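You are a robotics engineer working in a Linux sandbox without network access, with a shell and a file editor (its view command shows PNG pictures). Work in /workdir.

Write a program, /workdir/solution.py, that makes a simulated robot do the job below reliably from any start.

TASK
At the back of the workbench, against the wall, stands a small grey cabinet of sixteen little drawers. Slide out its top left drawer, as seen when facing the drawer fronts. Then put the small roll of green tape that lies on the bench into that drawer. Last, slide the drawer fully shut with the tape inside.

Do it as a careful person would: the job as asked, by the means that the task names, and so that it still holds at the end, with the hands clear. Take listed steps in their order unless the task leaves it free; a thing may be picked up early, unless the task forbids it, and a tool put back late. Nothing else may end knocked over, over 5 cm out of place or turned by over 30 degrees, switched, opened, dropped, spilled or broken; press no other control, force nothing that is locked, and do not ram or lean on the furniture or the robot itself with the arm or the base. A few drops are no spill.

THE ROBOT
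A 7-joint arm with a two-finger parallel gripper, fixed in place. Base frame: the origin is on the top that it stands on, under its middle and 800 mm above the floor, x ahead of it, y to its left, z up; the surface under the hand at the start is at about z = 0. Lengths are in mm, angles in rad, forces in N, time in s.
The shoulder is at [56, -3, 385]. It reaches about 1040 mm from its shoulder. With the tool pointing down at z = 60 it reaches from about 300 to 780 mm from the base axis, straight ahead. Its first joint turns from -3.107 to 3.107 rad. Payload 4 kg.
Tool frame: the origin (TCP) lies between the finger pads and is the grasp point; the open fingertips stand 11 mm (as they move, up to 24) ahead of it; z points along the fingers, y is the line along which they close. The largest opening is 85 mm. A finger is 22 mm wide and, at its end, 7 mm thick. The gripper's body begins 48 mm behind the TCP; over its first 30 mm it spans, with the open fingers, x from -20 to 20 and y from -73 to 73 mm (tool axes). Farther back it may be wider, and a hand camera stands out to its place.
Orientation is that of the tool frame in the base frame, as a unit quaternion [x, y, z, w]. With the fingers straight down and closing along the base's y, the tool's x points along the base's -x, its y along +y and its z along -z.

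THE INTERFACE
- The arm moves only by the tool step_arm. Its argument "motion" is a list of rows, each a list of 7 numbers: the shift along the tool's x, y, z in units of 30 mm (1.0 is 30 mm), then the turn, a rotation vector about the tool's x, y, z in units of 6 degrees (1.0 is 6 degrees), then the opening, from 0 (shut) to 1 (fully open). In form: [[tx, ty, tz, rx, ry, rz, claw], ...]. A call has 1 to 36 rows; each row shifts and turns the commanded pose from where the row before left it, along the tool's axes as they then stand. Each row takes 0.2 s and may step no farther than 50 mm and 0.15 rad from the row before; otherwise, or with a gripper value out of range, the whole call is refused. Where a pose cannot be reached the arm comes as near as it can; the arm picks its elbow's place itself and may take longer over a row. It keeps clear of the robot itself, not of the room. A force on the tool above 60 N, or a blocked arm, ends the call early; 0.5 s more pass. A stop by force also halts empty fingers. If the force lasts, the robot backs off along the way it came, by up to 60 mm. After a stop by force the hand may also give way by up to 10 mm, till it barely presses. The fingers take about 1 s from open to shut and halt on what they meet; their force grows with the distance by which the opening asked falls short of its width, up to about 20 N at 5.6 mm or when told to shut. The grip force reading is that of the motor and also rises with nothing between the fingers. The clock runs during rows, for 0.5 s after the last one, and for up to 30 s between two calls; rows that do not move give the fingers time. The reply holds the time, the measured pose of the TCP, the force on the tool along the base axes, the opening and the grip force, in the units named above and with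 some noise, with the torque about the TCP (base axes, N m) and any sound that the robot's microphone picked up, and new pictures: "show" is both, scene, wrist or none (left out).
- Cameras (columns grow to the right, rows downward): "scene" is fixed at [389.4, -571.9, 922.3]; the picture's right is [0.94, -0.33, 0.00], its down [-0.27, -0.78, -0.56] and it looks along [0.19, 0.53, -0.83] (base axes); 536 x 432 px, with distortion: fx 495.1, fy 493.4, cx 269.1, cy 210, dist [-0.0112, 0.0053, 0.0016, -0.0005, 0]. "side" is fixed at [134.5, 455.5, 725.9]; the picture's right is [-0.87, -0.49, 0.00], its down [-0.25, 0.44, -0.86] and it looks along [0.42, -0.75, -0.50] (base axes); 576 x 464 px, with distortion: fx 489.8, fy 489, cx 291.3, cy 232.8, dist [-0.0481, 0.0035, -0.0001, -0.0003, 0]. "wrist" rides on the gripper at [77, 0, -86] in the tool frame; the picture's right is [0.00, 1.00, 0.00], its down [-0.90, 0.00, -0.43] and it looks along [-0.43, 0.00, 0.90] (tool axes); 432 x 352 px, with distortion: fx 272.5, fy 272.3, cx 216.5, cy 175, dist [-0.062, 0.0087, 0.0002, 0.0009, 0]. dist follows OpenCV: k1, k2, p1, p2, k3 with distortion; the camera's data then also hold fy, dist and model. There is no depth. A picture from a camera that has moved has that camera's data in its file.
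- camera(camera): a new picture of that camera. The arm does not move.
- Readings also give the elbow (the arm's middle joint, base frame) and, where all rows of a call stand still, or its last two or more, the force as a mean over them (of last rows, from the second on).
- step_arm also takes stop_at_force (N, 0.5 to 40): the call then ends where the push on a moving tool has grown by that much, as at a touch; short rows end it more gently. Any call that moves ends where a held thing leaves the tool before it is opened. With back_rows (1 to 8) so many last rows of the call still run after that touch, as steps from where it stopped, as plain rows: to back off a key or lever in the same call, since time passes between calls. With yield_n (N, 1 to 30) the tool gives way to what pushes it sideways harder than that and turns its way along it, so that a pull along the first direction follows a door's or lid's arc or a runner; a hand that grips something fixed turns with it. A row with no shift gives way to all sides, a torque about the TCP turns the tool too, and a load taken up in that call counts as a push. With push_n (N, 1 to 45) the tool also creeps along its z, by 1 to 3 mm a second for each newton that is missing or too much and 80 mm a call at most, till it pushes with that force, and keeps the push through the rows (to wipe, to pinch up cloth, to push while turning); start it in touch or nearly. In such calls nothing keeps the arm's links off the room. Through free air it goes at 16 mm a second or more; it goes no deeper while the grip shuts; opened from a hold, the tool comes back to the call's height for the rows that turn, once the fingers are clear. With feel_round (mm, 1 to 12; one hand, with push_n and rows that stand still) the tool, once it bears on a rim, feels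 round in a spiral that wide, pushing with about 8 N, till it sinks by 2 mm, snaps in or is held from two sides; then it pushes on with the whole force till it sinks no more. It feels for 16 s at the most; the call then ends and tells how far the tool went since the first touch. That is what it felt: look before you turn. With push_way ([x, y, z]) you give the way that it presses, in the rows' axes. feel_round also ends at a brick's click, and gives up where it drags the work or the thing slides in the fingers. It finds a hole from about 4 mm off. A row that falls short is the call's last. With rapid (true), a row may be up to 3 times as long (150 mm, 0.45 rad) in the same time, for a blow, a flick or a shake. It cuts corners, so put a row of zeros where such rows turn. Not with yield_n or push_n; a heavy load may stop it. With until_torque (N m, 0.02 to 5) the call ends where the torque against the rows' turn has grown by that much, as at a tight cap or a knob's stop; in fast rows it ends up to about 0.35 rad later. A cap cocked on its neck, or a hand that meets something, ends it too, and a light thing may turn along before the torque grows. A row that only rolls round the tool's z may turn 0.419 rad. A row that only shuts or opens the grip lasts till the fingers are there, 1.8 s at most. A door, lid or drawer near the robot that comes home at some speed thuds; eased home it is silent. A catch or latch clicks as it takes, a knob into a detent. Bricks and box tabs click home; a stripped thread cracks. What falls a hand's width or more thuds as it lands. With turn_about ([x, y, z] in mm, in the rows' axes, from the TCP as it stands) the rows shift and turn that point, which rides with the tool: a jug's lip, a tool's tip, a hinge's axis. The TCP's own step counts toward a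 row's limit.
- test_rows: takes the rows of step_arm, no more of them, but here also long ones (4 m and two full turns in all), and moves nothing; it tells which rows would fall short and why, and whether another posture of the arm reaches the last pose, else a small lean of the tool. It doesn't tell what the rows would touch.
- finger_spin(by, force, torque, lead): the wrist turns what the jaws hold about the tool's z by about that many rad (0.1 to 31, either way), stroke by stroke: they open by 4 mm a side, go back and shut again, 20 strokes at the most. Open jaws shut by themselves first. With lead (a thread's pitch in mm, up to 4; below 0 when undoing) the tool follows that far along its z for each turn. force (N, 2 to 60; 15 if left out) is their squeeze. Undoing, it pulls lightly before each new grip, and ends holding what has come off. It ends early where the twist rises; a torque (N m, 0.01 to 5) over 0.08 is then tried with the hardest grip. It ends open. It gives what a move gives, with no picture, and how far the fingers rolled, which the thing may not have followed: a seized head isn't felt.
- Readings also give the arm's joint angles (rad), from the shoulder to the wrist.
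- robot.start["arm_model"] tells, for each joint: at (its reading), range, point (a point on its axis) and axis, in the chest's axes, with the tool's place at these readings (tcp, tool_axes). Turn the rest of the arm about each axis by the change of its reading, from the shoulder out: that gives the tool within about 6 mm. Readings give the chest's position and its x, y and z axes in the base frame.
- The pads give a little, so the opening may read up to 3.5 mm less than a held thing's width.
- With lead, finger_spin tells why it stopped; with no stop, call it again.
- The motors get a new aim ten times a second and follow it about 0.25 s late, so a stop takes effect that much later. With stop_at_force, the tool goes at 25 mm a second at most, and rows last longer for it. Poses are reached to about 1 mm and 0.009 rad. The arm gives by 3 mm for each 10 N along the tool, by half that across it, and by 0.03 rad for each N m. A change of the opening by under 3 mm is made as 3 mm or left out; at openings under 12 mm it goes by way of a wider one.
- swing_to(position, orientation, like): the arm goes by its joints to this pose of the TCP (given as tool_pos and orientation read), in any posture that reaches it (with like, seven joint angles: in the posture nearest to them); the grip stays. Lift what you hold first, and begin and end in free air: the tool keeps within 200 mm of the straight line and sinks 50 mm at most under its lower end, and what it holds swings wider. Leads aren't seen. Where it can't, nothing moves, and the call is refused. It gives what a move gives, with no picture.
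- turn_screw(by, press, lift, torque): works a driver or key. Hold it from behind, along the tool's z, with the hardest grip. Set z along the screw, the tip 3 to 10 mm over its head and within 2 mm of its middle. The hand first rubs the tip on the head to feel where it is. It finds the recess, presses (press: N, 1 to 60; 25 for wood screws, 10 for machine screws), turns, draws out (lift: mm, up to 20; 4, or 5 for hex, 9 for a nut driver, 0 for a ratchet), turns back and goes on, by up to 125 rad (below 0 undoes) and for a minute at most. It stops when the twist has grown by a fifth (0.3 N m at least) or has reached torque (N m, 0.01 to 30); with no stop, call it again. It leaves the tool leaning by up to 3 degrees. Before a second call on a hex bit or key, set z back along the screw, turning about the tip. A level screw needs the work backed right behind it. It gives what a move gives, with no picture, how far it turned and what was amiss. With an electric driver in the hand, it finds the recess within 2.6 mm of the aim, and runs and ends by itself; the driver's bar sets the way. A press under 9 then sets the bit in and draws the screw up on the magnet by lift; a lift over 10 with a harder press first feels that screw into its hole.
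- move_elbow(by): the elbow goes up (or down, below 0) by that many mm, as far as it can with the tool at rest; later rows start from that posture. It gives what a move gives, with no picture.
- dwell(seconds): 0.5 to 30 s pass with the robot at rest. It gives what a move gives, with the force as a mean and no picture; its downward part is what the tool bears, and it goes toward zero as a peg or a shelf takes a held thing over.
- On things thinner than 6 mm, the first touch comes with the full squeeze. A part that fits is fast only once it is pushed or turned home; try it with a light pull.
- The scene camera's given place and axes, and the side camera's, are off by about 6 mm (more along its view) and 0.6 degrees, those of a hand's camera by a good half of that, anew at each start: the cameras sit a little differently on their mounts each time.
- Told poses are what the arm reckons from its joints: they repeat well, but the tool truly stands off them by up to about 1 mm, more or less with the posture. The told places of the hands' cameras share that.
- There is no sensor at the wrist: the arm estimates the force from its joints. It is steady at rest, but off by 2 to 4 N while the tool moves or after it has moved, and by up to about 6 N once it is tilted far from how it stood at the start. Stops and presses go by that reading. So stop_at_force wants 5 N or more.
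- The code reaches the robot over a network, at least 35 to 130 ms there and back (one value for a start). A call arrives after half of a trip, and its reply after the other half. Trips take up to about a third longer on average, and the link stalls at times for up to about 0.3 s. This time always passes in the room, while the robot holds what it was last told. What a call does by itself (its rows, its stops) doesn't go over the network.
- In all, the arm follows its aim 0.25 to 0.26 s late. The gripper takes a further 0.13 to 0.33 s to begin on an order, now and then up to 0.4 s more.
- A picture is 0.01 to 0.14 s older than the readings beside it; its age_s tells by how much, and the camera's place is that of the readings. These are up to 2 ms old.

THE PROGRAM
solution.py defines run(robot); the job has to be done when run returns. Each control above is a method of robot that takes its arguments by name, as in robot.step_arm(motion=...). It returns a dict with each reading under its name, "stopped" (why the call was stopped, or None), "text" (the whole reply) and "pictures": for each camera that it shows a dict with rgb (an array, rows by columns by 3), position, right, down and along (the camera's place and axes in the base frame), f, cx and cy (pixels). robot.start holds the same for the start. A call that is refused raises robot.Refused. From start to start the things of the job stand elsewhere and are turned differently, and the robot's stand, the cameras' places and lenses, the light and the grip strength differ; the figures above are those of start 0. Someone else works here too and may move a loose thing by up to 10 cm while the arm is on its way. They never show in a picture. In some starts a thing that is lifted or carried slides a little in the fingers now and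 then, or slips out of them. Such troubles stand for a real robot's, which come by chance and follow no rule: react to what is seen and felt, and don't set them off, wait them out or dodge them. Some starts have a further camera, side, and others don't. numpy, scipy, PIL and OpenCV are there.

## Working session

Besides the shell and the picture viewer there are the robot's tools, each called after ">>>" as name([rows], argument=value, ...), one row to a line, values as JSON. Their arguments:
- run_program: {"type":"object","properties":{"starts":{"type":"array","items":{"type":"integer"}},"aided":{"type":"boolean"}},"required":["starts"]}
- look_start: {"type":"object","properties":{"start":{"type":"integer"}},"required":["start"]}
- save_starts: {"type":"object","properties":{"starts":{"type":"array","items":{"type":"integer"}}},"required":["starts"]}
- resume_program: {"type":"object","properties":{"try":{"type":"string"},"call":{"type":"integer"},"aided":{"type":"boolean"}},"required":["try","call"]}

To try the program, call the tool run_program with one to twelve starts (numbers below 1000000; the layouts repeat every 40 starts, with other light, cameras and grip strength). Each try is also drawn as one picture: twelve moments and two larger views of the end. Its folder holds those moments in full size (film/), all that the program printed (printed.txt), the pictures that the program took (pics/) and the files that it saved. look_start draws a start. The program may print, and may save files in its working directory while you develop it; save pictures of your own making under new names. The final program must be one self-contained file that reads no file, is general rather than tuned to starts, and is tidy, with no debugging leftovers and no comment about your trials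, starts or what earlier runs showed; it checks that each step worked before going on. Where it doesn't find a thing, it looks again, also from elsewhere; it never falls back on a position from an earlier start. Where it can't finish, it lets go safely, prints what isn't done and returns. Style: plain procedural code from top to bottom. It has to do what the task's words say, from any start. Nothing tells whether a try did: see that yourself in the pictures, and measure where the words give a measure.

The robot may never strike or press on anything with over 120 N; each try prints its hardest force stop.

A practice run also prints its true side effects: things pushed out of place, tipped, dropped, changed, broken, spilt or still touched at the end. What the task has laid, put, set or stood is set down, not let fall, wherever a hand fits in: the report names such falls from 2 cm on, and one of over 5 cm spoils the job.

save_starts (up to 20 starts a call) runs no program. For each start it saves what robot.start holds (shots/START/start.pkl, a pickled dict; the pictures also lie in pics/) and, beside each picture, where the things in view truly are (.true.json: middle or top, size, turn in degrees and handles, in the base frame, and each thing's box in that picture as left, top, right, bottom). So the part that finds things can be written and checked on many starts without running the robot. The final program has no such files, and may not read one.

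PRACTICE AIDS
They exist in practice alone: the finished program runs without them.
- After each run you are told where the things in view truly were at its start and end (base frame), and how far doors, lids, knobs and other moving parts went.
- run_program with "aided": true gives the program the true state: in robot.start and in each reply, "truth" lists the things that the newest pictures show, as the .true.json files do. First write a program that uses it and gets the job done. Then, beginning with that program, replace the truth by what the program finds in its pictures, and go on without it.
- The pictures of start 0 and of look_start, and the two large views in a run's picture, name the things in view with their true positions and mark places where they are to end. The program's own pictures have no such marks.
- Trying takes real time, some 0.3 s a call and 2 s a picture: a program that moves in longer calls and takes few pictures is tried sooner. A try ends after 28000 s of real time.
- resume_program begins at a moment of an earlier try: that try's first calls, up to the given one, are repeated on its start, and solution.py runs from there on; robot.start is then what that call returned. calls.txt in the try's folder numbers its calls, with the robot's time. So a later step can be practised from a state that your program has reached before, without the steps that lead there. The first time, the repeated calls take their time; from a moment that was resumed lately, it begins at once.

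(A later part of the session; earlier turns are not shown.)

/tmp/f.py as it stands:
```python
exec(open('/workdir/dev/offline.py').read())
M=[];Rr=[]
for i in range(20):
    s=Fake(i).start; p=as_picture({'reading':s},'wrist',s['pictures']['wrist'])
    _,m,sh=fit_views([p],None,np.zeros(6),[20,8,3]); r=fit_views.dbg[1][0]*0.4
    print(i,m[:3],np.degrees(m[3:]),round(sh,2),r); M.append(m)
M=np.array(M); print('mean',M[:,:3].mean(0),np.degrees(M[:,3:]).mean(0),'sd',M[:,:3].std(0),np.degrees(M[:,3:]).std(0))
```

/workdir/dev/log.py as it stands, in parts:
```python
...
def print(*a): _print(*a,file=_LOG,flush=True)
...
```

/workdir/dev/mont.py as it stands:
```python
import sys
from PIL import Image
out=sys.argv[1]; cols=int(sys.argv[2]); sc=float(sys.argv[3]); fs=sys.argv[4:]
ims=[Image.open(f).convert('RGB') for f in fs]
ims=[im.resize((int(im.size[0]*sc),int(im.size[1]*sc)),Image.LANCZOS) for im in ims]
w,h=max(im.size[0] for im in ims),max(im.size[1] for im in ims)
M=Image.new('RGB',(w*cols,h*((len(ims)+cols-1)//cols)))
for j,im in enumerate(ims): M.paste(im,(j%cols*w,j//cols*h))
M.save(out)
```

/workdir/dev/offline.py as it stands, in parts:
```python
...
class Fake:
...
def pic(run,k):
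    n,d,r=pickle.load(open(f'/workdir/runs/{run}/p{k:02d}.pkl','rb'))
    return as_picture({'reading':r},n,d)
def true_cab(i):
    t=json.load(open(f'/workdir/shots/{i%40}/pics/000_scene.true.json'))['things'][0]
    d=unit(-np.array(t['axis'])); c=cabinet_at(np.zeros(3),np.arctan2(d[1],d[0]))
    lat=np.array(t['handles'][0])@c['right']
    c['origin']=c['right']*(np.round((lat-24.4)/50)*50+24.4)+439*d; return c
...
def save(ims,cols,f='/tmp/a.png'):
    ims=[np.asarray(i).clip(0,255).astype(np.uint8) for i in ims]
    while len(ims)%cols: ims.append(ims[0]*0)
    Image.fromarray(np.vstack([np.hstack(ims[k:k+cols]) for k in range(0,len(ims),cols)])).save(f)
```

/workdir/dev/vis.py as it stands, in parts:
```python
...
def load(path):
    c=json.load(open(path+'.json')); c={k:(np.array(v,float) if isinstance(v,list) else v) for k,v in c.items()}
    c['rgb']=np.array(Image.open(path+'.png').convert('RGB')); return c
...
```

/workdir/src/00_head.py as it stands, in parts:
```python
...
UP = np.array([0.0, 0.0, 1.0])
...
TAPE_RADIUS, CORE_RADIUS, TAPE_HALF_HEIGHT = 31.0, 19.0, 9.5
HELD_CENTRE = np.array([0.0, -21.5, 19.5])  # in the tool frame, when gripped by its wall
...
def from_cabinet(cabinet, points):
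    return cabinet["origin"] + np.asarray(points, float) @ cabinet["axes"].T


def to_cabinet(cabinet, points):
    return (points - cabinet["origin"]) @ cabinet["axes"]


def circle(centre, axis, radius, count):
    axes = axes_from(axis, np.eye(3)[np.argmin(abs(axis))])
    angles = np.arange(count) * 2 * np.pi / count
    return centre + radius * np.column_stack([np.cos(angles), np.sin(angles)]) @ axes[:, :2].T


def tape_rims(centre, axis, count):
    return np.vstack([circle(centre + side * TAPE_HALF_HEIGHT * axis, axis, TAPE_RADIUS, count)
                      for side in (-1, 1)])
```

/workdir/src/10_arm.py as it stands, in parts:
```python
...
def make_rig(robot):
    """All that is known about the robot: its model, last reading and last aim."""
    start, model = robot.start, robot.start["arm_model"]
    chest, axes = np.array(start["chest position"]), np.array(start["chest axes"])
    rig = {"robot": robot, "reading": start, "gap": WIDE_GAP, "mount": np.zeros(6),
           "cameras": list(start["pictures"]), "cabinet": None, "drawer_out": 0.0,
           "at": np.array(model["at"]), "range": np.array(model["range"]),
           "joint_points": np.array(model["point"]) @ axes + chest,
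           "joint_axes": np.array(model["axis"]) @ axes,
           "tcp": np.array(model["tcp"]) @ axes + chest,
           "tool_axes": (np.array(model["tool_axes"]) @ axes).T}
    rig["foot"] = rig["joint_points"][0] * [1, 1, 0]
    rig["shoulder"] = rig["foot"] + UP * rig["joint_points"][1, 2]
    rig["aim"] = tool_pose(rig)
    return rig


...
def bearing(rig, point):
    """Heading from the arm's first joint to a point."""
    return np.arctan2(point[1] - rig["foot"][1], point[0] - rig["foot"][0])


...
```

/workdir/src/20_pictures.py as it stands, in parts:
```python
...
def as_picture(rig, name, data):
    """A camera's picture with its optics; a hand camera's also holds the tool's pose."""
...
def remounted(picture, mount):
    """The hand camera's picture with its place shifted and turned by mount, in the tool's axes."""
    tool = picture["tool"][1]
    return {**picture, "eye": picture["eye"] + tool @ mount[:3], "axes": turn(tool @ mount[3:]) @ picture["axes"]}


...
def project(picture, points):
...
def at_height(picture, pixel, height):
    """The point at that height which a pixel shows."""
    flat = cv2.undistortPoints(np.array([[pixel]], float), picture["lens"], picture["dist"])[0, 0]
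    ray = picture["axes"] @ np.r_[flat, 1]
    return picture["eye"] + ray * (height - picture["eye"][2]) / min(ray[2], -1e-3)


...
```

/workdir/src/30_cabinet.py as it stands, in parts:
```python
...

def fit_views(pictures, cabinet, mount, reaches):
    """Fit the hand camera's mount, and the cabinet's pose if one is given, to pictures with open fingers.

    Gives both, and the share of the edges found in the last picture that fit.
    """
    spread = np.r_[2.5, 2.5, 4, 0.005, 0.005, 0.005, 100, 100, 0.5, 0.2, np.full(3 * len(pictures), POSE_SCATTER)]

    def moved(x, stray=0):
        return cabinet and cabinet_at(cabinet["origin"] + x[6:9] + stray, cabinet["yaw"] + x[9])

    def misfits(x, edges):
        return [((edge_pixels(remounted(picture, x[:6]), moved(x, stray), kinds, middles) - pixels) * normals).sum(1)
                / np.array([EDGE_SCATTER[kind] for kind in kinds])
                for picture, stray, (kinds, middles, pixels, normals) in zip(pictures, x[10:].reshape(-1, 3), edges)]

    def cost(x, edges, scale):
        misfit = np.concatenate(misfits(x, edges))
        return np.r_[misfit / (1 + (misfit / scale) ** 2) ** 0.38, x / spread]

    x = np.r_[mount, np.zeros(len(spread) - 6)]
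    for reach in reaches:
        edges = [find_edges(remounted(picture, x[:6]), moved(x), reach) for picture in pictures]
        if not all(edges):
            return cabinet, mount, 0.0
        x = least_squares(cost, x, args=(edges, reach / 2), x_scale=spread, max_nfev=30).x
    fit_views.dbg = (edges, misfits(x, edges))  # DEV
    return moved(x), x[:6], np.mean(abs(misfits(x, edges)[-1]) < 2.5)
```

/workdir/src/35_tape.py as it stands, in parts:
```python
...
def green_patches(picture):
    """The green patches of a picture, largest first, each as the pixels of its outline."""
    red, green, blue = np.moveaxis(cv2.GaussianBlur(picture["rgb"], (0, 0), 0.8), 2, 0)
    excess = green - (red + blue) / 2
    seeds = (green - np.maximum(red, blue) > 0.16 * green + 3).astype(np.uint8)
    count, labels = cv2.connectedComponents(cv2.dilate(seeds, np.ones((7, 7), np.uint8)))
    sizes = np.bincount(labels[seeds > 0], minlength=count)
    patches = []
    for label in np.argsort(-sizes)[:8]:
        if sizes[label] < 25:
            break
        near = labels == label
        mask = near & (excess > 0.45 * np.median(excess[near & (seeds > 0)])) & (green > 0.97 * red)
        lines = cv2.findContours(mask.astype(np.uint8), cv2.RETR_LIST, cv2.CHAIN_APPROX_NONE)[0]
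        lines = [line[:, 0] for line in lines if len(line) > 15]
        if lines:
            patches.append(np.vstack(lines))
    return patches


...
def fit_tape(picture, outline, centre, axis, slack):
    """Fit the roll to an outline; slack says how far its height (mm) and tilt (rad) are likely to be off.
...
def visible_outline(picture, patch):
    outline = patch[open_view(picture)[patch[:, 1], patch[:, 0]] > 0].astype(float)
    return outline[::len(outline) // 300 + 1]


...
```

```bash
cd /workdir && cat > /tmp/tp.py <<'E'
exec(open('/workdir/dev/offline.py').read())
M=pickle.load(open('/tmp/M.pkl','rb'))
for run,m in M.items():
    i=int(run.split('start')[1])
    tt=np.array([t for t in json.load(open(f'/workdir/shots/{i%40}/pics/000_scene.true.json'))['things'] if 'tape' in t['name']][0]['centre']); tt[2]=9.5
    for f in sorted(glob.glob(f'/workdir/runs/{run}/p*.pkl'))[4:11]:
        k=int(f[-6:-4]); p=pic(run,k)
        if p['tool'] is None: continue
        p=remounted(p,m); ps=green_patches(p)
        if not ps: continue
        o=visible_outline(p,ps[0])
        if len(o)<80: continue
        t,R=p['tool']
        if p['gap']<25:
            sh,c,a=fit_tape(p,o,t+R@HELD_CENTRE,-R[:,2],(3,.1)); print(i,k,'held  %.2f'%sh,(c-t)@R,a@R,p['gap']); continue
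        if t[2]>250: continue
        g=at_height(p,cv2.minEnclosingCircle(ps[0])[0],9.5)
        sh,c,a=fit_tape(p,o,g,UP,(.1,.002)); sh2,c2,a2=fit_tape(p,o,g,UP,(10,.002))
        print(i,k,'z%3d'%t[2],'%.2f'%sh,(c-tt)@R,'free %.2f'%sh2,(c2-tt)@R)
E
python3 /tmp/tp.py
```

```text
6 6 z159 0.98 [ 0.14 -0.29  0.01] free 0.97 [-0.33 -0.36  0.55]
6 7 z 68 0.93 [-28.02 -10.58   1.59] free 0.95 [-27.04 -10.47   0.08]
6 8 z 70 0.99 [-90.7  -24.34   6.08] free 1.00 [-97.85 -24.8   13.42]
8 6 z160 0.78 [-0.56 -0.06 -0.01] free 0.78 [ 0.95  0.02 -1.6 ]
8 7 z 63 0.86 [-0.58 -0.18 -0.1 ] free 0.93 [ 0.13  0.09 -2.14]
8 8 z 70 0.80 [-0.75 -0.35 -0.  ] free 0.84 [-0.06  0.02 -2.03]
8 9 held  0.88 [  1.49 -21.22  22.34] [-0.03  0.01 -1.  ] 16.4
8 10 held  0.84 [  0.73 -21.51  23.51] [-0.04 -0.02 -1.  ] 16.4
8 11 held  0.82 [  0.72 -21.57  23.63] [-0.05 -0.01 -1.  ] 16.1
11 6 z159 0.81 [-0.94 -0.8  -0.02] free 0.80 [ 0.7  -0.7  -2.42]
11 7 z 64 0.96 [-1.   -0.66 -0.01] free 0.99 [-0.33 -0.49 -1.57]
11 8 held  0.84 [  0.89 -21.51  23.8 ] [-0.05  0.03 -1.  ] 16.5
11 9 held  0.89 [  1.51 -21.3   23.58] [-0.09  0.01 -1.  ] 16.5
1 6 z160 0.82 [-1.15 -1.64 -0.03] free 0.80 [ 0.99 -1.53 -3.1 ]
1 7 z 63 0.82 [-0.16 -1.64 -0.14] free 0.94 [ 0.85 -1.23 -2.8 ]
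1 8 held  0.69 [ -0.18 -22.02  19.  ] [ 0.05  0.04 -1.  ] 16.7
1 9 held  0.82 [ -0.16 -21.91  19.28] [ 0.03  0.01 -1.  ] 16.7
4 6 z159 0.80 [ 0.1   0.19 -0.02] free 0.79 [ 1.36  0.47 -1.79]
4 7 z 64 0.90 [ 0.26  0.09 -0.11] free 0.95 [ 1.02  0.33 -2.16]
4 8 held  0.86 [  1.39 -21.94  13.61] [ 0.04  0.03 -1.  ] 16.3
4 9 held  0.84 [  1.57 -21.78  13.54] [ 0.02  0.   -1.  ] 16.3
5 6 z160 0.96 [-0.94 -0.05 -0.03] free 0.97 [ 0.15  0.12 -1.94]
5 7 z 63 0.95 [-0.13  0.12 -0.1 ] free 0.99 [ 0.73  0.27 -2.13]
5 8 held  0.82 [  1.61 -21.75  21.48] [ 0.03  0.02 -1.  ] 16.7
5 9 held  0.84 [  1.58 -21.6   21.4 ] [ 0.01 -0.01 -1.  ] 16.4
7 6 z159 0.82 [ 0.11 -0.28 -0.02] free 0.80 [ 1.51 -0.32 -2.01]
7 7 z 63 0.82 [ 58.42 -10.93  -0.3 ] free 1.00 [ 58.47 -10.56  -2.29]
7 8 z 68 0.96 [95.62  5.11 -0.63] free 1.00 [96.13  5.4  -2.53]
7 9 z 68 0.93 [94.23 19.98 -3.11] free 0.91 [94.95 20.22 -4.8 ]
7 10 held  0.79 [  0.65 -22.04  22.53] [ 0.02  0.04 -1.  ] 17.2
7 11 held  0.80 [  1.17 -21.72  22.15] [-0.02 -0.   -1.  ] 16.9
9 6 z160 0.83 [-1.28 -0.11 -0.02] free 0.81 [ 0.64  0.11 -2.81]
9 7 z 66 0.80 [ 0.03  0.14 -0.06] free 0.82 [ 0.68  0.28 -1.82]
9 9 z160 0.81 [-0.9  -0.49 -0.01] free 0.81 [ 0.87 -0.27 -2.66]
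9 10 z 67 0.76 [-0.88  1.03  0.12] free 0.75 [-0.58  1.07 -0.5 ]
9 11 z 69 0.82 [-0.45  0.43 -0.02] free 0.85 [ 0.28  0.69 -2.05]
14 6 z159 0.78 [-0.48  0.05 -0.  ] free 0.78 [-0.05  0.08 -0.44]
14 7 z 63 0.77 [ -1.6  -61.68   0.17] free 0.76 [ -1.68 -61.78   0.3 ]
15 6 z159 0.83 [-0.17 -0.59 -0.01] free 0.82 [ 0.53 -0.49 -1.05]
15 7 z 64 0.85 [27.41 52.04 -0.08] free 0.84 [27.79 51.69 -1.16]
15 8 z 65 0.82 [40.6  89.48  0.74] free 0.82 [41.08 89.36 -0.18]
15 9 z 65 0.92 [38.09 90.65 -0.94] free 0.93 [38.53 90.8  -1.95]
15 10 held  0.88 [  0.63 -22.09  19.87] [-0.01  0.04 -1.  ] 17.3
15 11 held  0.87 [  1.18 -22.03  20.43] [-0.08  0.03 -1.  ] 17.3
18 6 z159 0.81 [-0.45 -0.38 -0.02] free 0.80 [ 1.1  -0.22 -2.3 ]
18 7 z 64 0.88 [-0.05 -0.44 -0.07] free 0.89 [ 0.77 -0.26 -1.83]
18 8 held  0.83 [  1.37 -21.29  15.25] [ 0.04  0.03 -1.  ] 16.0
18 9 held  0.84 [  0.1  -22.02  17.95] [ 0.  0. -1.] 16.0
```

```bash
cd /workdir && grep -H -E "^(down|held|resting)" runs/005_start{4,18,5}/log.txt | cut -c1-170; grep -B6 -m1 "^held" runs/005_start4/log.txt | cut -c1-150; cat > /tmp/v1.py <<'E'
exec(open('/workdir/dev/offline.py').read())
M=pickle.load(open('/tmp/M.pkl','rb')); ims=[]
for run,k in [('005_start4',6),('005_start4',7),('005_start4',8),('005_start9',7),('004_start11',8),('005_start18',8)]:
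    p=remounted(pic(run,k),M[run]); ps=green_patches(p); o=visible_outline(p,ps[0]); t,R=p['tool']
    if p['gap']<25: sh,c,a=fit_tape(p,o,t+R@HELD_CENTRE,-R[:,2],(3,.1))
    else: sh,c,a=fit_tape(p,o,at_height(p,cv2.minEnclosingCircle(ps[0])[0],9.5),UP,(.1,.002))
    S=3 if t[2]<100 or p['gap']<25 else 6
    im=cv2.resize(np.clip(255*(p['rgb']/255)**.7,0,255).astype(np.uint8),None,fx=S,fy=S,interpolation=cv2.INTER_CUBIC)
    for q in o: cv2.circle(im,tuple(((q+.5)*S).astype(int)),1,(255,255,0),-1)
    for q in project(p,np.vstack([tape_rims(c,a,60),circle(c+9.5*a,a,CORE_RADIUS,40)])): cv2.circle(im,tuple(((q+.5)*S).astype(int)),1,(255,0,0),-1)
    x,y=(project(p,c)*S).astype(int); im=np.pad(im,((300,300),(300,300),(0,0)))
    ims.append(im[y+300-240:y+300+240,x+300-250:x+300+250])
save(ims,3)
E
python3 /tmp/v1.py
```

```text
runs/005_start4/log.txt:resting 0.8 [   4.1 -360.4    9.5] [ 0. -0.  1.]
runs/005_start4/log.txt:resting 0.93 [   3.9 -359.8    9.6] [ 0. -0.  1.]
runs/005_start4/log.txt:held 0.88 [  2.8 -19.3  13.3] [ 0.03  0.02 -1.  ]
runs/005_start4/log.txt:held 0.82 [  2.3 -19.5  14.1] [ 0.02 -0.   -1.  ]
runs/005_start4/log.txt:down [ 0.  -0.1 -0.6] (np.float64(6.4507426199649185), np.float64(10.012739293031423), 0, 0, 0, array([ -3.  , -64.  , 254.89]))
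runs/005_start4/log.txt:resting 0.91 [ 395.2 -522.9  240.6] [ 0. -0.  1.]
runs/005_start18/log.txt:resting 0.8 [188.3 310.2   9.5] [-0.  0.  1.]
runs/005_start18/log.txt:resting 0.95 [189.8 309.6   6.7] [-0.07  0.07  1.  ]
runs/005_start18/log.txt:held 0.83 [  1.3 -21.1  18.4] [ 0.03  0.03 -1.  ]
runs/005_start18/log.txt:held 0.82 [ -0.2 -21.8  22.3] [ 0.01 -0.   -1.  ]
runs/005_start18/log.txt:down [ 0.2  0.2 -5.4] (np.float64(9.338640288509941), np.float64(9.708507267004144), 4, -20, 0, array([ -1.  , -64.  , 264.06]))
runs/005_start18/log.txt:resting 0.95 [161.7 723.7 240.4] [-0.  0.  1.]
runs/005_start5/log.txt:resting 0.96 [ 157.  -228.9    9.5] [ 0. -0.  1.]
runs/005_start5/log.txt:resting 1.0 [ 157.4 -226.8   12.2] [0.06 0.01 1.  ]
runs/005_start5/log.txt:held 0.81 [  5.4 -22.   19.9] [ 0.02  0.01 -1.  ]
runs/005_start5/log.txt:held 0.84 [  5.3 -22.   19.7] [ 0.01 -0.01 -1.  ]
runs/005_start5/log.txt:down [0.4 0.2 1.8] (np.float64(9.344182671097863), np.float64(9.92046127458483), 0, 0, 0, array([ -5.  , -64.  , 261.03]))
runs/005_start5/log.txt:resting 0.84 [ 722.1 -158.9  240.6] [ 0. -0.  1.]
  28 step_  t 52.5 [0.5, -381.3, 52.0] F [-0.5, -0.4, 0.7] g 35.5  
  29 step_ 8 t 54.2 [0.3, -381.0, 29.4] F [-0.7, -0.6, 0.4] g 35.5  
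  30 step_  t 55.6 [0.3, -381.0, 29.5] F [-0.8, -0.8, 0.5] g 16.7  
  31 step_  t 56.4 [0.3, -381.0, 29.5] F [-0.7, -0.8, 0.6] g 16.7  
  32 step_  t 58.5 [1.3, -381.3, 169.9] F [0.8, -0.2, -0.5] g 16.3  
  33 picture 8 wrist
held 0.88 [  2.8 -19.3  13.3] [ 0.03  0.02 -1.  ]
```

View /tmp/a.png

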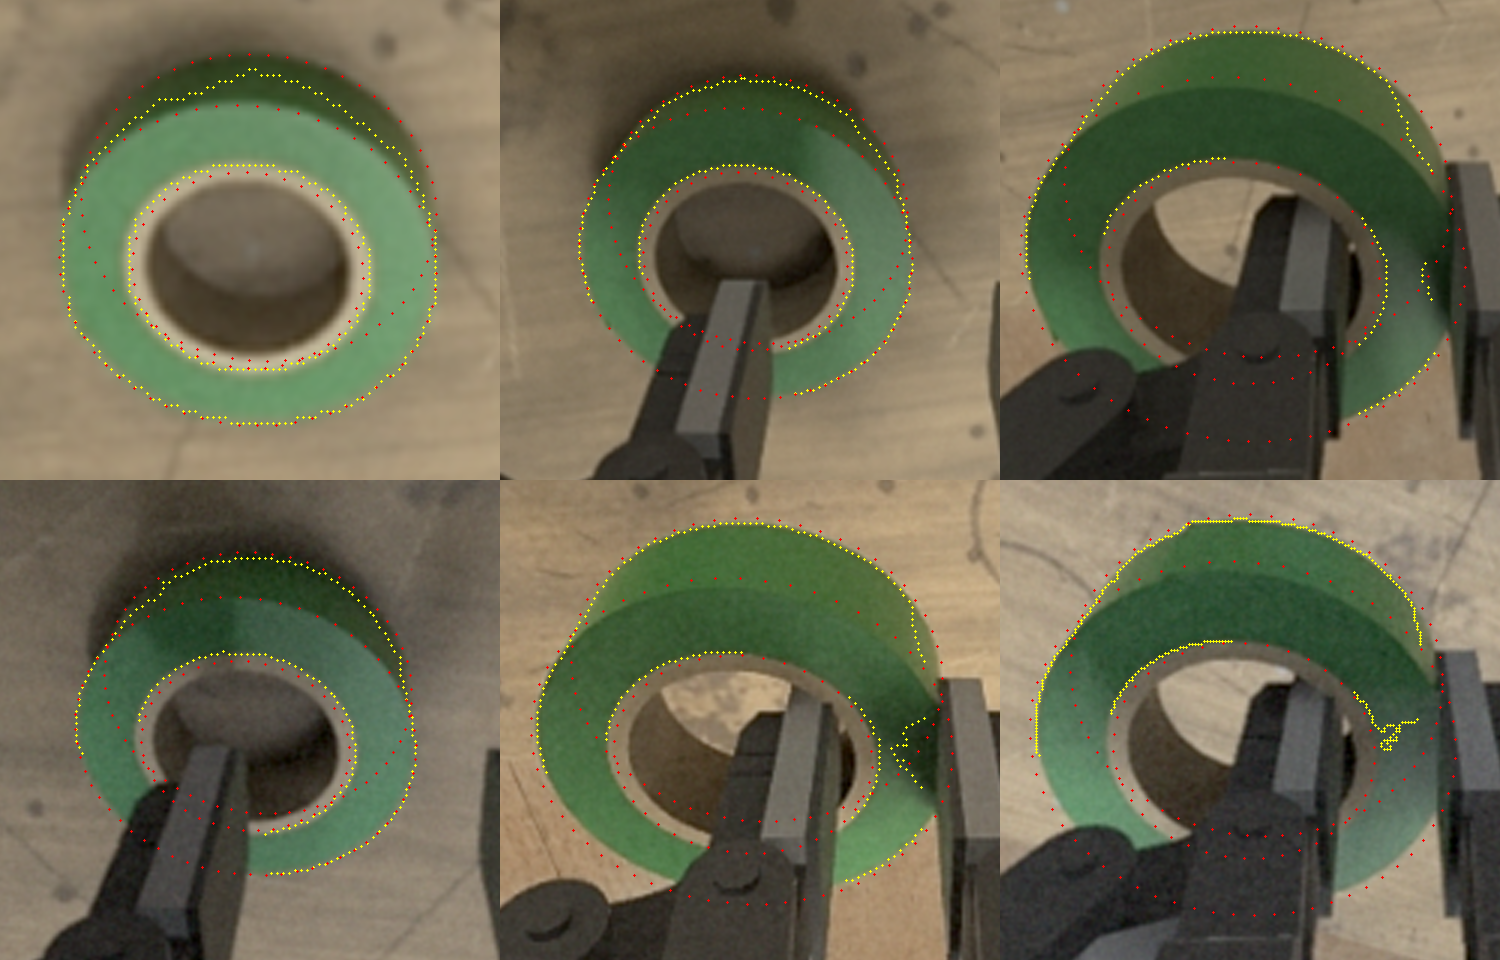

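```bash
cd /workdir && ls runs/005_start14 runs/005_start14/film | head -40; python3 - <<'E'
exec(open('/workdir/dev/offline.py').read())
for i in range(20):
    rig=make_rig(Fake(i))
    t=np.array([t for t in json.load(open(f'/workdir/shots/{i}/pics/000_scene.true.json'))['things'] if 'tape' in t['name']][0]['centre']); c=true_cab(i)
    print(i,t[:2],'r0 %.0f r1 %.0f brg %.0f'%(np.hypot(*t[:2]),np.linalg.norm((t-rig['foot'])[:2]),np.degrees(bearing(rig,t))),'cab yaw %.0f'%np.degrees(c['yaw']),'tape in cab',to_cabinet(c,t)[:2].round(),'robot in cab',to_cabinet(c,np.zeros(3))[:2].round(),'tool',rig['aim'][0].round())
print(rig['range'])
E
python3 dev/mont.py /tmp/a.png 3 1 shots/14/pics/000_scene.png shots/14/pics/000_side.png shots/6/pics/000_scene.png shots/6/pics/000_side.png shots/8/pics/000_scene.png shots/8/pics/000_side.png
```

```text
runs/005_start14:
calls.txt
film
film.png
log.txt
p01.pkl
p02.pkl
p03.pkl
p04.pkl
p05.pkl
p06.pkl
p07.pkl
pics
printed.txt
solution.py

runs/005_start14/film:
00_0s.png
01_8s.png
02_16s.png
03_16s.png
04_24s.png
05_33s.png
06_39s.png
07_39s.png
08_47s.png
09_47s.png
10_54s.png
11_54s.png
0 [ 378. -253.] r0 455 r1 406 brg -39 cab yaw 45 tape in cab [-128. -351.] robot in cab [-574. -439.] tool [ 294. -353.  417.]
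1 [ 233. -257.] r0 347 r1 310 brg -56 cab yaw 45 tape in cab [-128. -456.] robot in cab [-474. -439.] tool [ 356. -238.  503.]
2 [ 250. -294.] r0 386 r1 350 brg -57 cab yaw 45 tape in cab [-240. -470.] robot in cab [-624. -439.] tool [ 216. -405.  420.]
3 [ 163. -259.] r0 306 r1 279 brg -68 cab yaw 45 tape in cab [-226. -507.] robot in cab [-524. -439.] tool [ 319. -316.  414.]
4 [   3. -357.] r0 357 r1 362 brg -99 cab yaw -0 tape in cab [-167. -436.] robot in cab [-524. -439.] tool [ -64. -371.  445.]
5 [ 154. -229.] r0 276 r1 248 brg -68 cab yaw 45 tape in cab [-354. -492.] robot in cab [-624. -439.] tool [451.  88. 401.]
6 [-169.  -74.] r0 184 r1 241 brg -162 cab yaw 90 tape in cab [-393. -513.] robot in cab [-224. -439.] tool [257. 274. 485.]
7 [ 182. -219.] r0 285 r1 251 brg -61 cab yaw 45 tape in cab [-241. -465.] robot in cab [-524. -439.] tool [498. 219. 425.]
8 [   3. -267.] r0 267 r1 273 brg -102 cab yaw -0 tape in cab [-357. -436.] robot in cab [-624. -439.] tool [ 148. -345.  480.]
9 [277. 255.] r0 377 r1 335 brg 50 cab yaw 135 tape in cab [-248. -455.] robot in cab [-624. -439.] tool [ 28. 375. 476.]
10 [ 349. -253.] r0 431 r1 384 brg -41 cab yaw 45 tape in cab [-149. -371.] robot in cab [-574. -439.] tool [440. 182. 414.]
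11 [ 286. -262.] r0 388 r1 346 brg -49 cab yaw 45 tape in cab [-437. -422.] robot in cab [-824. -439.] tool [139. -55. 340.]
12 [ 192. -315.] r0 369 r1 341 brg -67 cab yaw 45 tape in cab [-216. -526.] robot in cab [-574. -439.] tool [ 476. -219.  414.]
13 [ 238. -292.] r0 377 r1 342 brg -59 cab yaw 45 tape in cab [-200. -477.] robot in cab [-574. -439.] tool [430. 163. 503.]
14 [  64. -261.] r0 269 r1 261 brg -89 cab yaw -0 tape in cab [-263. -375.] robot in cab [-524. -439.] tool [  60. -456.  404.]
15 [  -7. -429.] r0 429 r1 434 brg -99 cab yaw -0 tape in cab [-295. -446.] robot in cab [-724. -439.] tool [  25. -375.  481.]
16 [ 344. -250.] r0 425 r1 378 brg -41 cab yaw 45 tape in cab [-104. -373.] robot in cab [-524. -439.] tool [459.  35. 417.]
17 [  -2. -373.] r0 373 r1 378 brg -99 cab yaw -0 tape in cab [-201. -441.] robot in cab [-574. -439.] tool [ 273. -370.  431.]
18 [190. 310.] r0 364 r1 336 brg 67 cab yaw 135 tape in cab [-271. -354.] robot in cab [-624. -439.] tool [153. 344. 493.]
19 [265. 230.] r0 351 r1 308 brg 48 cab yaw 135 tape in cab [-274. -464.] robot in cab [-624. -439.] tool [333. 317. 441.]
[[-3.05  3.05]
 [-2.2   2.2 ]
 [-3.05  3.05]
 [ 0.03  2.53]
 [-3.05  3.05]
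 [-2.04  2.04]
 [-3.05  3.05]]
```

View /tmp/a.png

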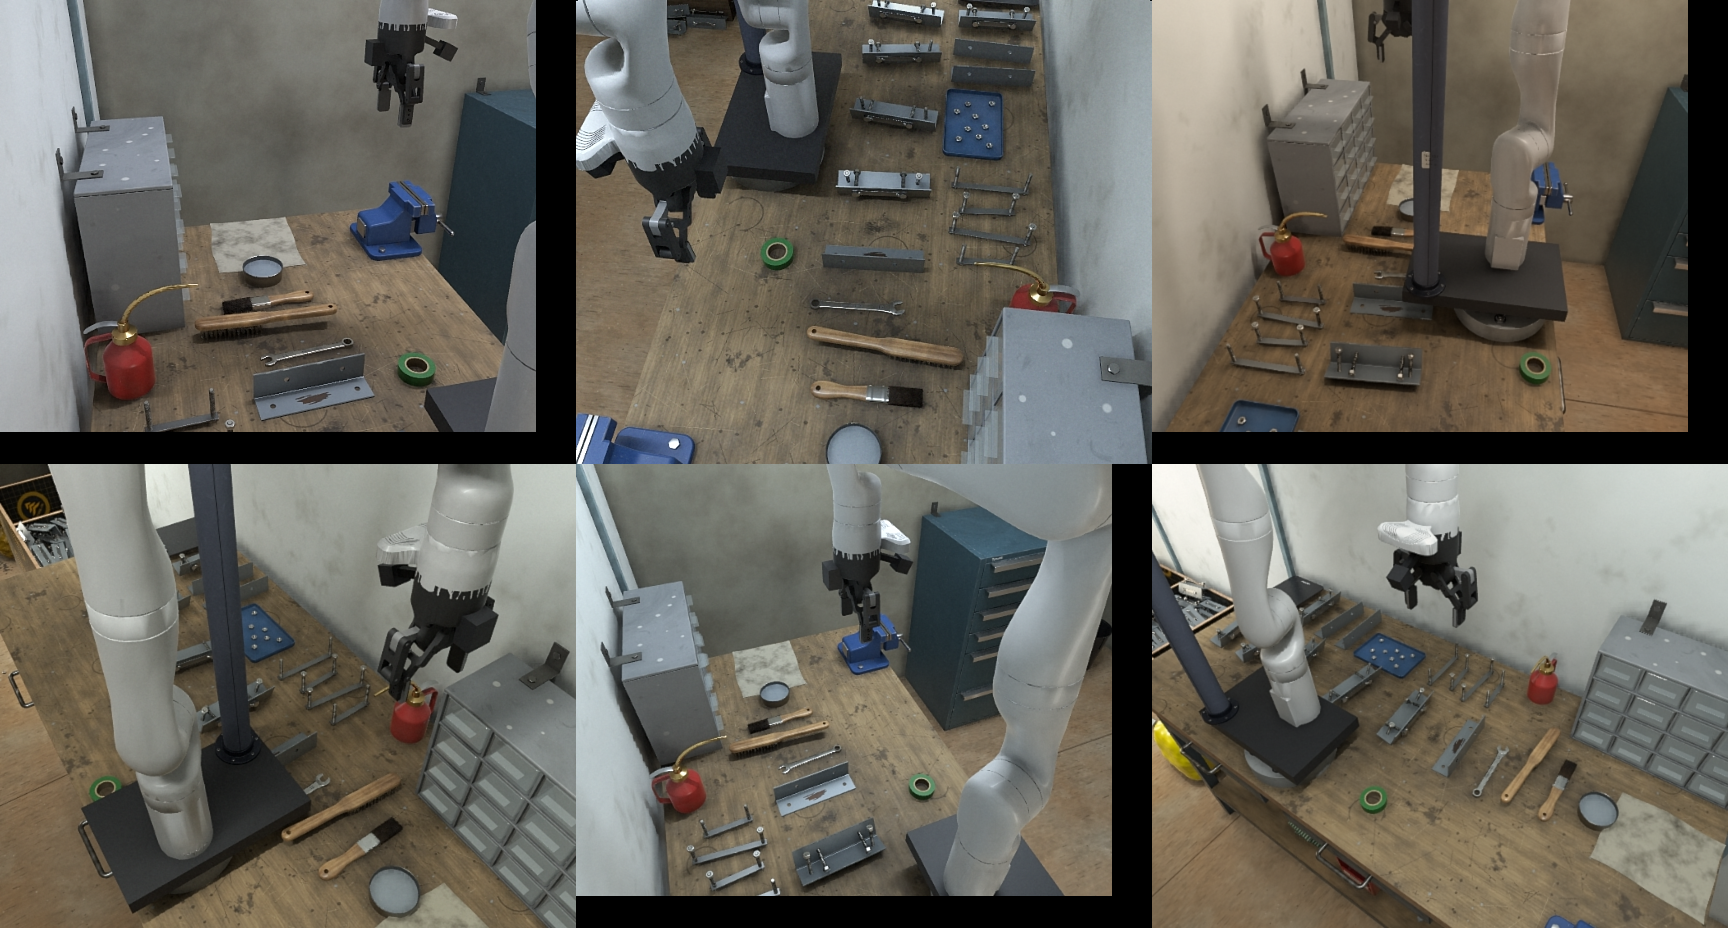

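```bash
cd /workdir && python3 - <<'E'
exec(open('/workdir/dev/offline.py').read())
def P(i,n):
    s=Fake(i).start; return as_picture({'reading':s},n,s['pictures'][n])
for i,n,off,px in [(14,'side',(576,0),[(841,53),(822,178),(752,64)]),(6,'side',(0,464),[(80,812),(130,904),(311,803),(237,750)]),(8,'side',(1152,464),[(1358,712),(1297,777),(1202,718),(1218,712)]),(6,'scene',(1152,0),[(1403,301),(1567,310),(1558,243),(1425,287)])]:
    print(i,n,[at_height(P(i,n),np.subtract(q,off),100).round() for q in px])
rig=make_rig(Fake(0)); print(rig['joint_points'],rig['joint_axes'])
E
sed -n 22,40p runs/005_start14/log.txt | cut -c1-150;  sed -n 22,45p runs/004_start6/log.txt | cut -c1-150; sed -n 24,45p runs/005_start7/log.txt | cut -c1-150
```

```text
14 side [array([124., 212., 100.]), array([ 140., -143.,  100.]), array([-65., 154., 100.])]
6 side [array([ -85., -139.,  100.]), array([ 119., -132.,  100.]), array([124., 208., 100.]), array([-52., 159., 100.])]
8 side [array([ 139., -113.,  100.]), array([ -80., -132.,  100.]), array([-94., 195., 100.]), array([-59., 179., 100.])]
6 scene [array([-123.,  207.,  100.]), array([ -97., -125.,  100.]), array([ 109., -126.,  100.]), array([-78., 168., 100.])]
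[[  60.1    0.   256.5]
 [  55.8   -3.2  384.8]
 [  85.   -53.1  587.2]
 [ 124.7  -95.9  789.4]
 [ 238.8 -265.4  747.8]
 [ 294.2 -353.1  726.7]
 [ 294.1 -352.9  559.3]] [[ 0.    0.    1.  ]
 [ 0.8   0.6   0.  ]
 [-0.16  0.22 -0.96]
 [ 0.84  0.54 -0.02]
 [-0.52  0.83  0.2 ]
 [ 0.85  0.53 -0.  ]
 [ 0.   -0.    1.  ]]
  21 picture 5 scene
  22 swing  t 44.2 [-11.3, -280.0, 439.8] F [-0.3, 1.8, -0.6] g 85.3 [-1.75 -0.05  0.08  1.8   0.    1.39  1.09] 
  23 swing  t 46.8 [187.0, -259.3, 439.4] F [0.0, 1.5, 0.1] g 85.3 [-1.15 -0.05 -0.03  1.8  -0.    1.39  1.16] 
  24 swing  t 50.5 [192.1, -268.2, 159.5] F [-1.9, 0.1, -0.5] g 85.3 [-1.11  0.46  0.    2.32  0.01  0.37  1.14] 
  25 picture 6 wrist
resting 0.82 [  62.  -258.6    9.5] [0. 0. 1.]
  26 step_  t 53.6 [62.4, -280.4, 63.5] F [-1.3, 0.5, -0.3] g 35.6  
  27 picture 7 wrist
resting 0.86 [  62.6 -196.5   10.9] [ 0.04 -0.04  1.  ]
Not done: the tape lies where the hand can't take it
  21 step_  t 45.8 [231.4, 243.7, 263.2] F [1.8, -1.0, -1.5] g 85.1  
  22 picture 5 scene
  23 swing  t 48.5 [254.7, 38.8, 197.2] F [2.6, 0.2, -1.5] g 85.1 [-0.95  0.91 -0.03  2.33 -0.72  1.03  1.62] 
  24 swing  t 51.1 [115.3, -158.0, 141.2] F [1.8, -0.3, -2.1] g 85.1 [-1.7   0.68 -0.02  2.33 -0.35  0.7   1.37] 
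  25 swing  t 53.7 [-162.0, -190.6, 160.0] F [1.7, -0.5, -0.9] g 85.1 [-2.44  0.45 -0.    2.33  0.    0.36  1.15] 
  26 picture 6 wrist
resting 0.95 [-169.1  -73.5   13.9] [ 0.   -0.06  1.  ]
  27 step_  t 56.0 [-188.9, -83.2, 67.9] F [2.5, 0.0, -1.4] g 36.3  
  28 picture 7 wrist
resting 0.99 [-167.6  -47.2   17.7] [ 0.03  0.06 -1.  ]
  29 step_  t 57.7 [-190.3, -54.7, 71.1] F [2.5, -1.3, -3.3] g 36.3  
  30 picture 8 wrist
resting 1.0 [-165.3   25.2    9.5] [-0. -0.  1.]
Not done: the tape lies where the hand can't take it
  23 swing  t 54.0 [208.0, -247.8, 439.8] F [2.1, 0.3, 1.0] g 84.8 [-0.98 -0.05  0.06  1.8  -0.    1.39  1.22] 
  24 swing  t 56.4 [239.7, -226.6, 439.6] F [0.4, -1.1, 0.4] g 84.8 [-0.92 -0.05 -0.02  1.8   0.01  1.39  0.66] 
  25 swing  t 60.1 [244.5, -232.7, 160.2] F [2.8, 0.1, 2.3] g 84.8 [-0.9   0.45  0.01  2.33  0.01  0.36  0.65] 
  26 picture 6 wrist
resting 0.79 [ 176.8 -221.1    9.5] [ 0. -0.  1.]
  27 swing  t 64.5 [186.6, -240.0, 169.2] F [3.7, 0.1, 1.0] g 84.8 [-1.11  0.39 -0.03  2.39  0.04  0.36  1.54] 
  28 step_  t 66.1 [186.8, -240.3, 63.8] F [1.4, 1.1, 0.4] g 36.4  
  29 picture 7 wrist
resting 1.0 [ 228.7 -186.8   14.1] [-0.  0.  1.]
  30 step_  t 68.4 [243.6, -202.8, 68.4] F [2.3, -1.2, 1.3] g 36.4  
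  31 picture 8 wrist
resting 1.0 [ 257.8 -163.    13.9] [0.02 0.02 1.  ]
  32 step_  t 70.3 [275.7, -175.0, 68.3] F [0.8, -1.9, -0.1] g 36.4  
  33 picture 9 wrist
resting 0.93 [ 258.9 -162.7   13.2] [0.06 0.03 1.  ]
  34 step_  t 71.6 [276.0, -176.4, 55.4] F [2.0, 0.6, 0.6] g 36.4  
  35 step_ 8 t 73.4 [275.5, -176.2, 32.7] F [0.8, -0.3, 1.3] g 36.4  
  36 step_  t 75.0 [275.6, -176.2, 32.7] F [0.9, -0.3, 1.4] g 17.2  
  37 step_  t 75.8 [275.5, -176.2, 32.7] F [0.9, -0.3, 1.3] g 17.2  
  38 step_  t 78.0 [274.2, -176.0, 174.3] F [2.0, -0.6, 0.1] g 17.2  
  39 picture 10 wrist
held 0.84 [ -1.3 -17.9  20.2] [ 0.01  0.03 -1.  ]
```

>>> save_starts(starts=[40,41,42,43,44,45,46,47,48,49,50,51,52,53,54,55,56,57,58,59])

```text
shots/40: start.pkl, pics/000_scene.true.json, pics/000_wrist.true.json, pics/000_side.true.json
shots/41: start.pkl, pics/000_scene.true.json, pics/000_wrist.true.json, pics/000_side.true.json
shots/42: start.pkl, pics/000_scene.true.json, pics/000_wrist.true.json, pics/000_side.true.json
shots/43: start.pkl, pics/000_scene.true.json, pics/000_wrist.true.json, pics/000_side.true.json
shots/44: start.pkl, pics/000_scene.true.json, pics/000_wrist.true.json, pics/000_side.true.json
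shots/45: start.pkl, pics/000_scene.true.json, pics/000_wrist.true.json, pics/000_side.true.json
shots/46: start.pkl, pics/000_scene.true.json, pics/000_wrist.true.json, pics/000_side.true.json
shots/47: start.pkl, pics/000_scene.true.json, pics/000_wrist.true.json, pics/000_side.true.json
shots/48: start.pkl, pics/000_scene.true.json, pics/000_wrist.true.json, pics/000_side.true.json
shots/49: start.pkl, pics/000_scene.true.json, pics/000_wrist.true.json, pics/000_side.true.json
shots/50: start.pkl, pics/000_scene.true.json, pics/000_wrist.true.json, pics/000_side.true.json
shots/51: start.pkl, pics/000_scene.true.json, pics/000_wrist.true.json, pics/000_side.true.json
shots/52: start.pkl, pics/000_scene.true.json, pics/000_wrist.true.json, pics/000_side.true.json
shots/53: start.pkl, pics/000_scene.true.json, pics/000_wrist.true.json, pics/000_side.true.json
shots/54: start.pkl, pics/000_scene.true.json, pics/000_wrist.true.json, pics/000_side.true.json
shots/55: start.pkl, pics/000_scene.true.json, pics/000_wrist.true.json, pics/000_side.true.json
shots/56: start.pkl, pics/000_scene.true.json, pics/000_wrist.true.json, pics/000_side.true.json
shots/57: start.pkl, pics/000_scene.true.json, pics/000_wrist.true.json, pics/000_side.true.json
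shots/58: start.pkl, pics/000_scene.true.json, pics/000_wrist.true.json, pics/000_side.true.json
shots/59: start.pkl, pics/000_scene.true.json, pics/000_wrist.true.json, pics/000_side.true.json
```

```bash
cd /workdir && python3 - <<'E'
s=open('src/35_tape.py').read()
s=s.replace('''    excess = green - (red + blue) / 2
''','''    excess = (green - (red + blue) / 2) / (green + 15)
''').replace("excess > 0.45 *","excess > 0.55 *")
open('src/35_tape.py','w').write(s)
E
python3 /tmp/tp.py | awk '{print}' | cut -c1-100 | head -52; sed -i 's/for i in range(20)/for i in [*range(20),*range(40,60)]/' /tmp/f.py; python3 /tmp/f.py | tail -21 | cut -c1-60; python3 /tmp/f.py | tail -1; python3 - <<'E'
exec(open('/workdir/dev/offline.py').read())
out=[]
for i in [*range(20),*range(40,60)]:
    rig=make_rig(Fake(i)); p=as_picture(rig,'scene',rig['robot'].start['pictures']['scene']); c=true_cab(i)
    out.append((i,round(np.degrees(bearing(rig,at_height(p,p['lens'][:2,2],150))-bearing(rig,from_cabinet(c,[145,0,0])))),len(rig['cameras'])))
print(out)
E
```

```text
6 6 z159 0.97 [ 0.83 -0.14 -0.05] free 1.00 [ 3.9   0.24 -3.69]
6 7 z 68 0.97 [-27.78 -10.13   1.59] free 0.98 [-27.39 -10.1    0.99]
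6 8 z 70 1.00 [-89.44 -23.78   5.97] free 1.00 [-91.54 -23.89   8.13]
8 6 z160 0.97 [-0.51 -0.01 -0.04] free 1.00 [ 2.28  0.13 -3.26]
8 7 z 63 0.88 [-0.13 -0.3  -0.16] free 1.00 [ 0.79  0.1  -2.45]
8 8 z 70 0.89 [ 0.09 -0.31 -0.14] free 0.99 [ 1.06  0.11 -2.64]
8 9 held  0.97 [  0.8  -21.49  23.17] [-0.02  0.02 -1.  ] 16.4
8 10 held  0.94 [  1.   -21.5   22.87] [-0.04  0.   -1.  ] 16.4
8 11 held  0.96 [  1.02 -21.5   22.79] [-0.03  0.01 -1.  ] 16.1
11 6 z159 0.94 [-0.4  -1.12 -0.09] free 1.00 [ 2.49 -0.79 -5.02]
11 7 z 64 0.89 [-0.43 -0.76 -0.12] free 0.99 [ 0.4  -0.47 -2.15]
11 8 held  0.94 [  0.76 -21.47  24.07] [-0.06  0.01 -1.  ] 16.5
11 9 held  0.94 [  1.07 -21.47  23.93] [-0.07  0.02 -1.  ] 16.5
1 6 z160 0.95 [-0.89 -1.95 -0.07] free 0.98 [ 2.13 -1.61 -4.9 ]
1 7 z 63 0.76 [ 0.22 -1.71 -0.11] free 0.91 [ 1.28 -1.18 -2.9 ]
1 8 held  0.63 [ -1.07 -22.41  20.41] [ 0.07  0.05 -1.  ] 16.7
1 9 held  0.94 [  0.14 -21.87  18.56] [ 0.03  0.01 -1.  ] 16.7
4 6 z159 0.99 [ 0.45 -0.03 -0.07] free 1.00 [ 3.01  0.66 -4.19]
4 7 z 64 0.82 [ 0.76  0.08 -0.1 ] free 0.93 [ 1.67  0.5  -2.48]
4 8 held  0.72 [  0.26 -22.44  15.36] [ 0.07  0.05 -1.  ] 16.3
4 9 held  0.87 [  1.09 -22.04  14.09] [ 0.04  0.01 -1.  ] 16.3
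5 6 z160 1.00 [-0.62 -0.05 -0.09] free 1.00 [ 1.89  0.32 -4.63]
5 7 z 63 0.97 [ 0.23  0.06 -0.14] free 0.98 [ 1.2   0.3  -2.56]
5 8 held  0.92 [  1.3  -21.86  21.91] [ 0.03  0.02 -1.  ] 16.7
5 9 held  0.99 [  1.51 -21.7   21.34] [ 0.03  0.01 -1.  ] 16.4
7 6 z159 0.99 [ 0.37 -0.43 -0.08] free 1.00 [ 2.84 -0.48 -4.03]
7 7 z 63 0.66 [ 58.13 -11.17  -0.28] free 1.00 [ 58.43 -10.58  -2.72]
7 8 z 68 0.88 [95.87  4.86 -0.61] free 0.98 [96.4   5.35 -2.83]
7 9 z 68 0.84 [94.81 19.89 -3.14] free 0.93 [95.74 20.34 -5.51]
7 10 held  0.72 [  0.93 -21.91  22.38] [-0.    0.03 -1.  ] 17.2
7 11 held  0.99 [  0.87 -21.98  22.41] [-0.01  0.01 -1.  ] 16.9
9 6 z160 0.92 [-0.93 -0.24 -0.04] free 1.00 [ 1.89  0.17 -4.8 ]
9 7 z 66 0.90 [ 0.72  0.36 -0.2 ] free 0.93 [ 1.54  0.53 -2.24]
9 9 z160 0.92 [-0.63 -0.69 -0.04] free 1.00 [ 2.08 -0.26 -4.65]
9 10 z 67 0.89 [-0.23  0.91 -0.07] free 0.92 [ 0.61  0.95 -1.93]
9 11 z 69 0.87 [ 0.03  0.78 -0.12] free 0.90 [ 0.89  0.87 -2.16]
14 6 z159 1.00 [ 0.27 -0.08 -0.06] free 0.99 [ 3.98  0.26 -4.29]
14 7 z 63 0.87 [ -0.81 -61.13   0.01] free 0.99 [  0.09 -59.56  -2.27]
15 6 z159 0.95 [ 0.05 -0.82 -0.08] free 0.98 [ 2.77 -0.35 -4.6 ]
15 7 z 64 0.92 [27.56 51.86 -0.23] free 0.98 [28.2  51.3  -2.12]
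15 8 z 65 0.89 [40.9  89.15  0.61] free 0.91 [41.57 89.09 -0.93]
15 9 z 65 0.92 [38.8  90.74 -1.04] free 0.92 [39.48 90.99 -2.66]
15 10 held  0.79 [  0.31 -22.17  20.41] [-0.    0.06 -1.  ] 17.3
15 11 held  0.80 [  0.96 -21.88  19.68] [-0.03  0.03 -1.  ] 17.3
18 6 z159 0.99 [ 0.01 -0.57 -0.09] free 1.00 [ 3.11 -0.12 -5.4 ]
18 7 z 64 0.87 [ 0.78 -0.35 -0.11] free 0.96 [ 1.71 -0.04 -2.43]
18 8 held  0.84 [  0.05 -21.84  17.59] [ 0.04  0.03 -1.  ] 16.0
18 9 held  0.95 [  1.16 -21.45  15.6 ] [ 0.01  0.01 -1.  ] 16.0
40 [-2.97 -2.37  6.55] [ 0.22 -0.06 -0.26] 1.0 [ 0.35  0.27 
41 [3.14 0.63 1.57] [ 0.12  0.02 -0.12] 1.0 [-0.07 -0.42 -0.
42 [-6.02  1.14  3.3 ] [-0.08 -0.22  0.04] 1.0 [ 0.14 -0.15 
43 [-6.49 -2.79  9.84] [-0.23 -0.12  0.24] 1.0 [ 0.15 -0.1  
44 [-0.16  0.03 -0.17] [ 0.14 -0.06 -0.19] 0.92 [ 0.1   0.13
45 [ 0.14 -2.49  1.61] [-0.15 -0.07  0.25] 1.0 [-0.   -0.13 
46 [-2.38 -1.54  9.32] [-0.02 -0.06  0.13] 1.0 [ 0.04 -0.76 
47 [-3.85  0.37  4.73] [-0.23 -0.17  0.28] 0.92 [-0.05 -0.27
48 [-3.22 -2.41  4.9 ] [-0.14 -0.05  0.2 ] 1.0 [-0.04  0.06 
49 [ 2.95  2.37 -3.45] [-0.15 -0.03  0.17] 0.92 [-0.16 -0.54
50 [ 0.15 -2.51  1.33] [ 0.14 -0.08 -0.02] 1.0 [ 0.09 -0.15 
51 [ 1.71 -0.44 -3.65] [ 0.03 -0.04 -0.14] 1.0 [ 0.49  0.06 
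52 [-0.57 -1.69  2.03] [ 0.34 -0.07 -0.28] 1.0 [ 0.14  0.07 
53 [-1.84 -0.62 -0.89] [-0.06 -0.06  0.02] 1.0 [-0.02  0.11 
54 [ 0.05  2.11 -2.27] [-0.14 -0.09  0.07] 1.0 [ 0.03 -0.1  
55 [1.37 1.66 3.26] [-0.18 -0.02 -0.02] 1.0 [ 0.18  0.23 -0.
56 [-1.7   3.54  3.18] [-0.14 -0.01 -0.02] 1.0 [-0.01 -0.02 
57 [-5.13  1.94  2.8 ] [ 0.08 -0.12 -0.31] 1.0 [ 0.32  0.15 
58 [1.99 1.29 0.01] [-0.1   0.01  0.14] 1.0 [-0.18 -0.02 -0.
59 [-1.08 -2.63  4.53] [-0.16 -0.04  0.19] 1.0 [ 0.06 -0.03 
mean [-1.12 -0.28  2.38] [-0.03 -0.06  0.01] sd [2.54 1.98 3
mean [-1.12 -0.28  2.38] [-0.03 -0.06  0.01] sd [2.54 1.98 3.58] [0.15 0.05 0.16]
[(0, 6, 3), (1, 15, 3), (2, -6, 3), (3, 6, 3), (4, 13, 3), (5, 0, 3), (6, 18, 3), (7, 20, 3), (8, -23, 3), (9, 15, 3), (10, 15, 3), (11, 3, 3), (12, 2, 3), (13, 3, 3), (14, -12, 3), (15, -21, 3), (16, 14, 3), (17, 7, 3), (18, 24, 3), (19, 16, 3), (40, 15, 3), (41, 8, 3), (42, 12, 3), (43, 9, 3), (44, -12, 3), (45, 3, 3), (46, 57, 3), (47, -30, 3), (48, 14, 3), (49, 14, 3), (50, 15, 3), (51, 13, 3), (52, -2, 3), (53, 10, 3), (54, 13, 3), (55, 9, 3), (56, 16, 3), (57, -13, 3), (58, 19, 3), (59, 7, 3)]
```

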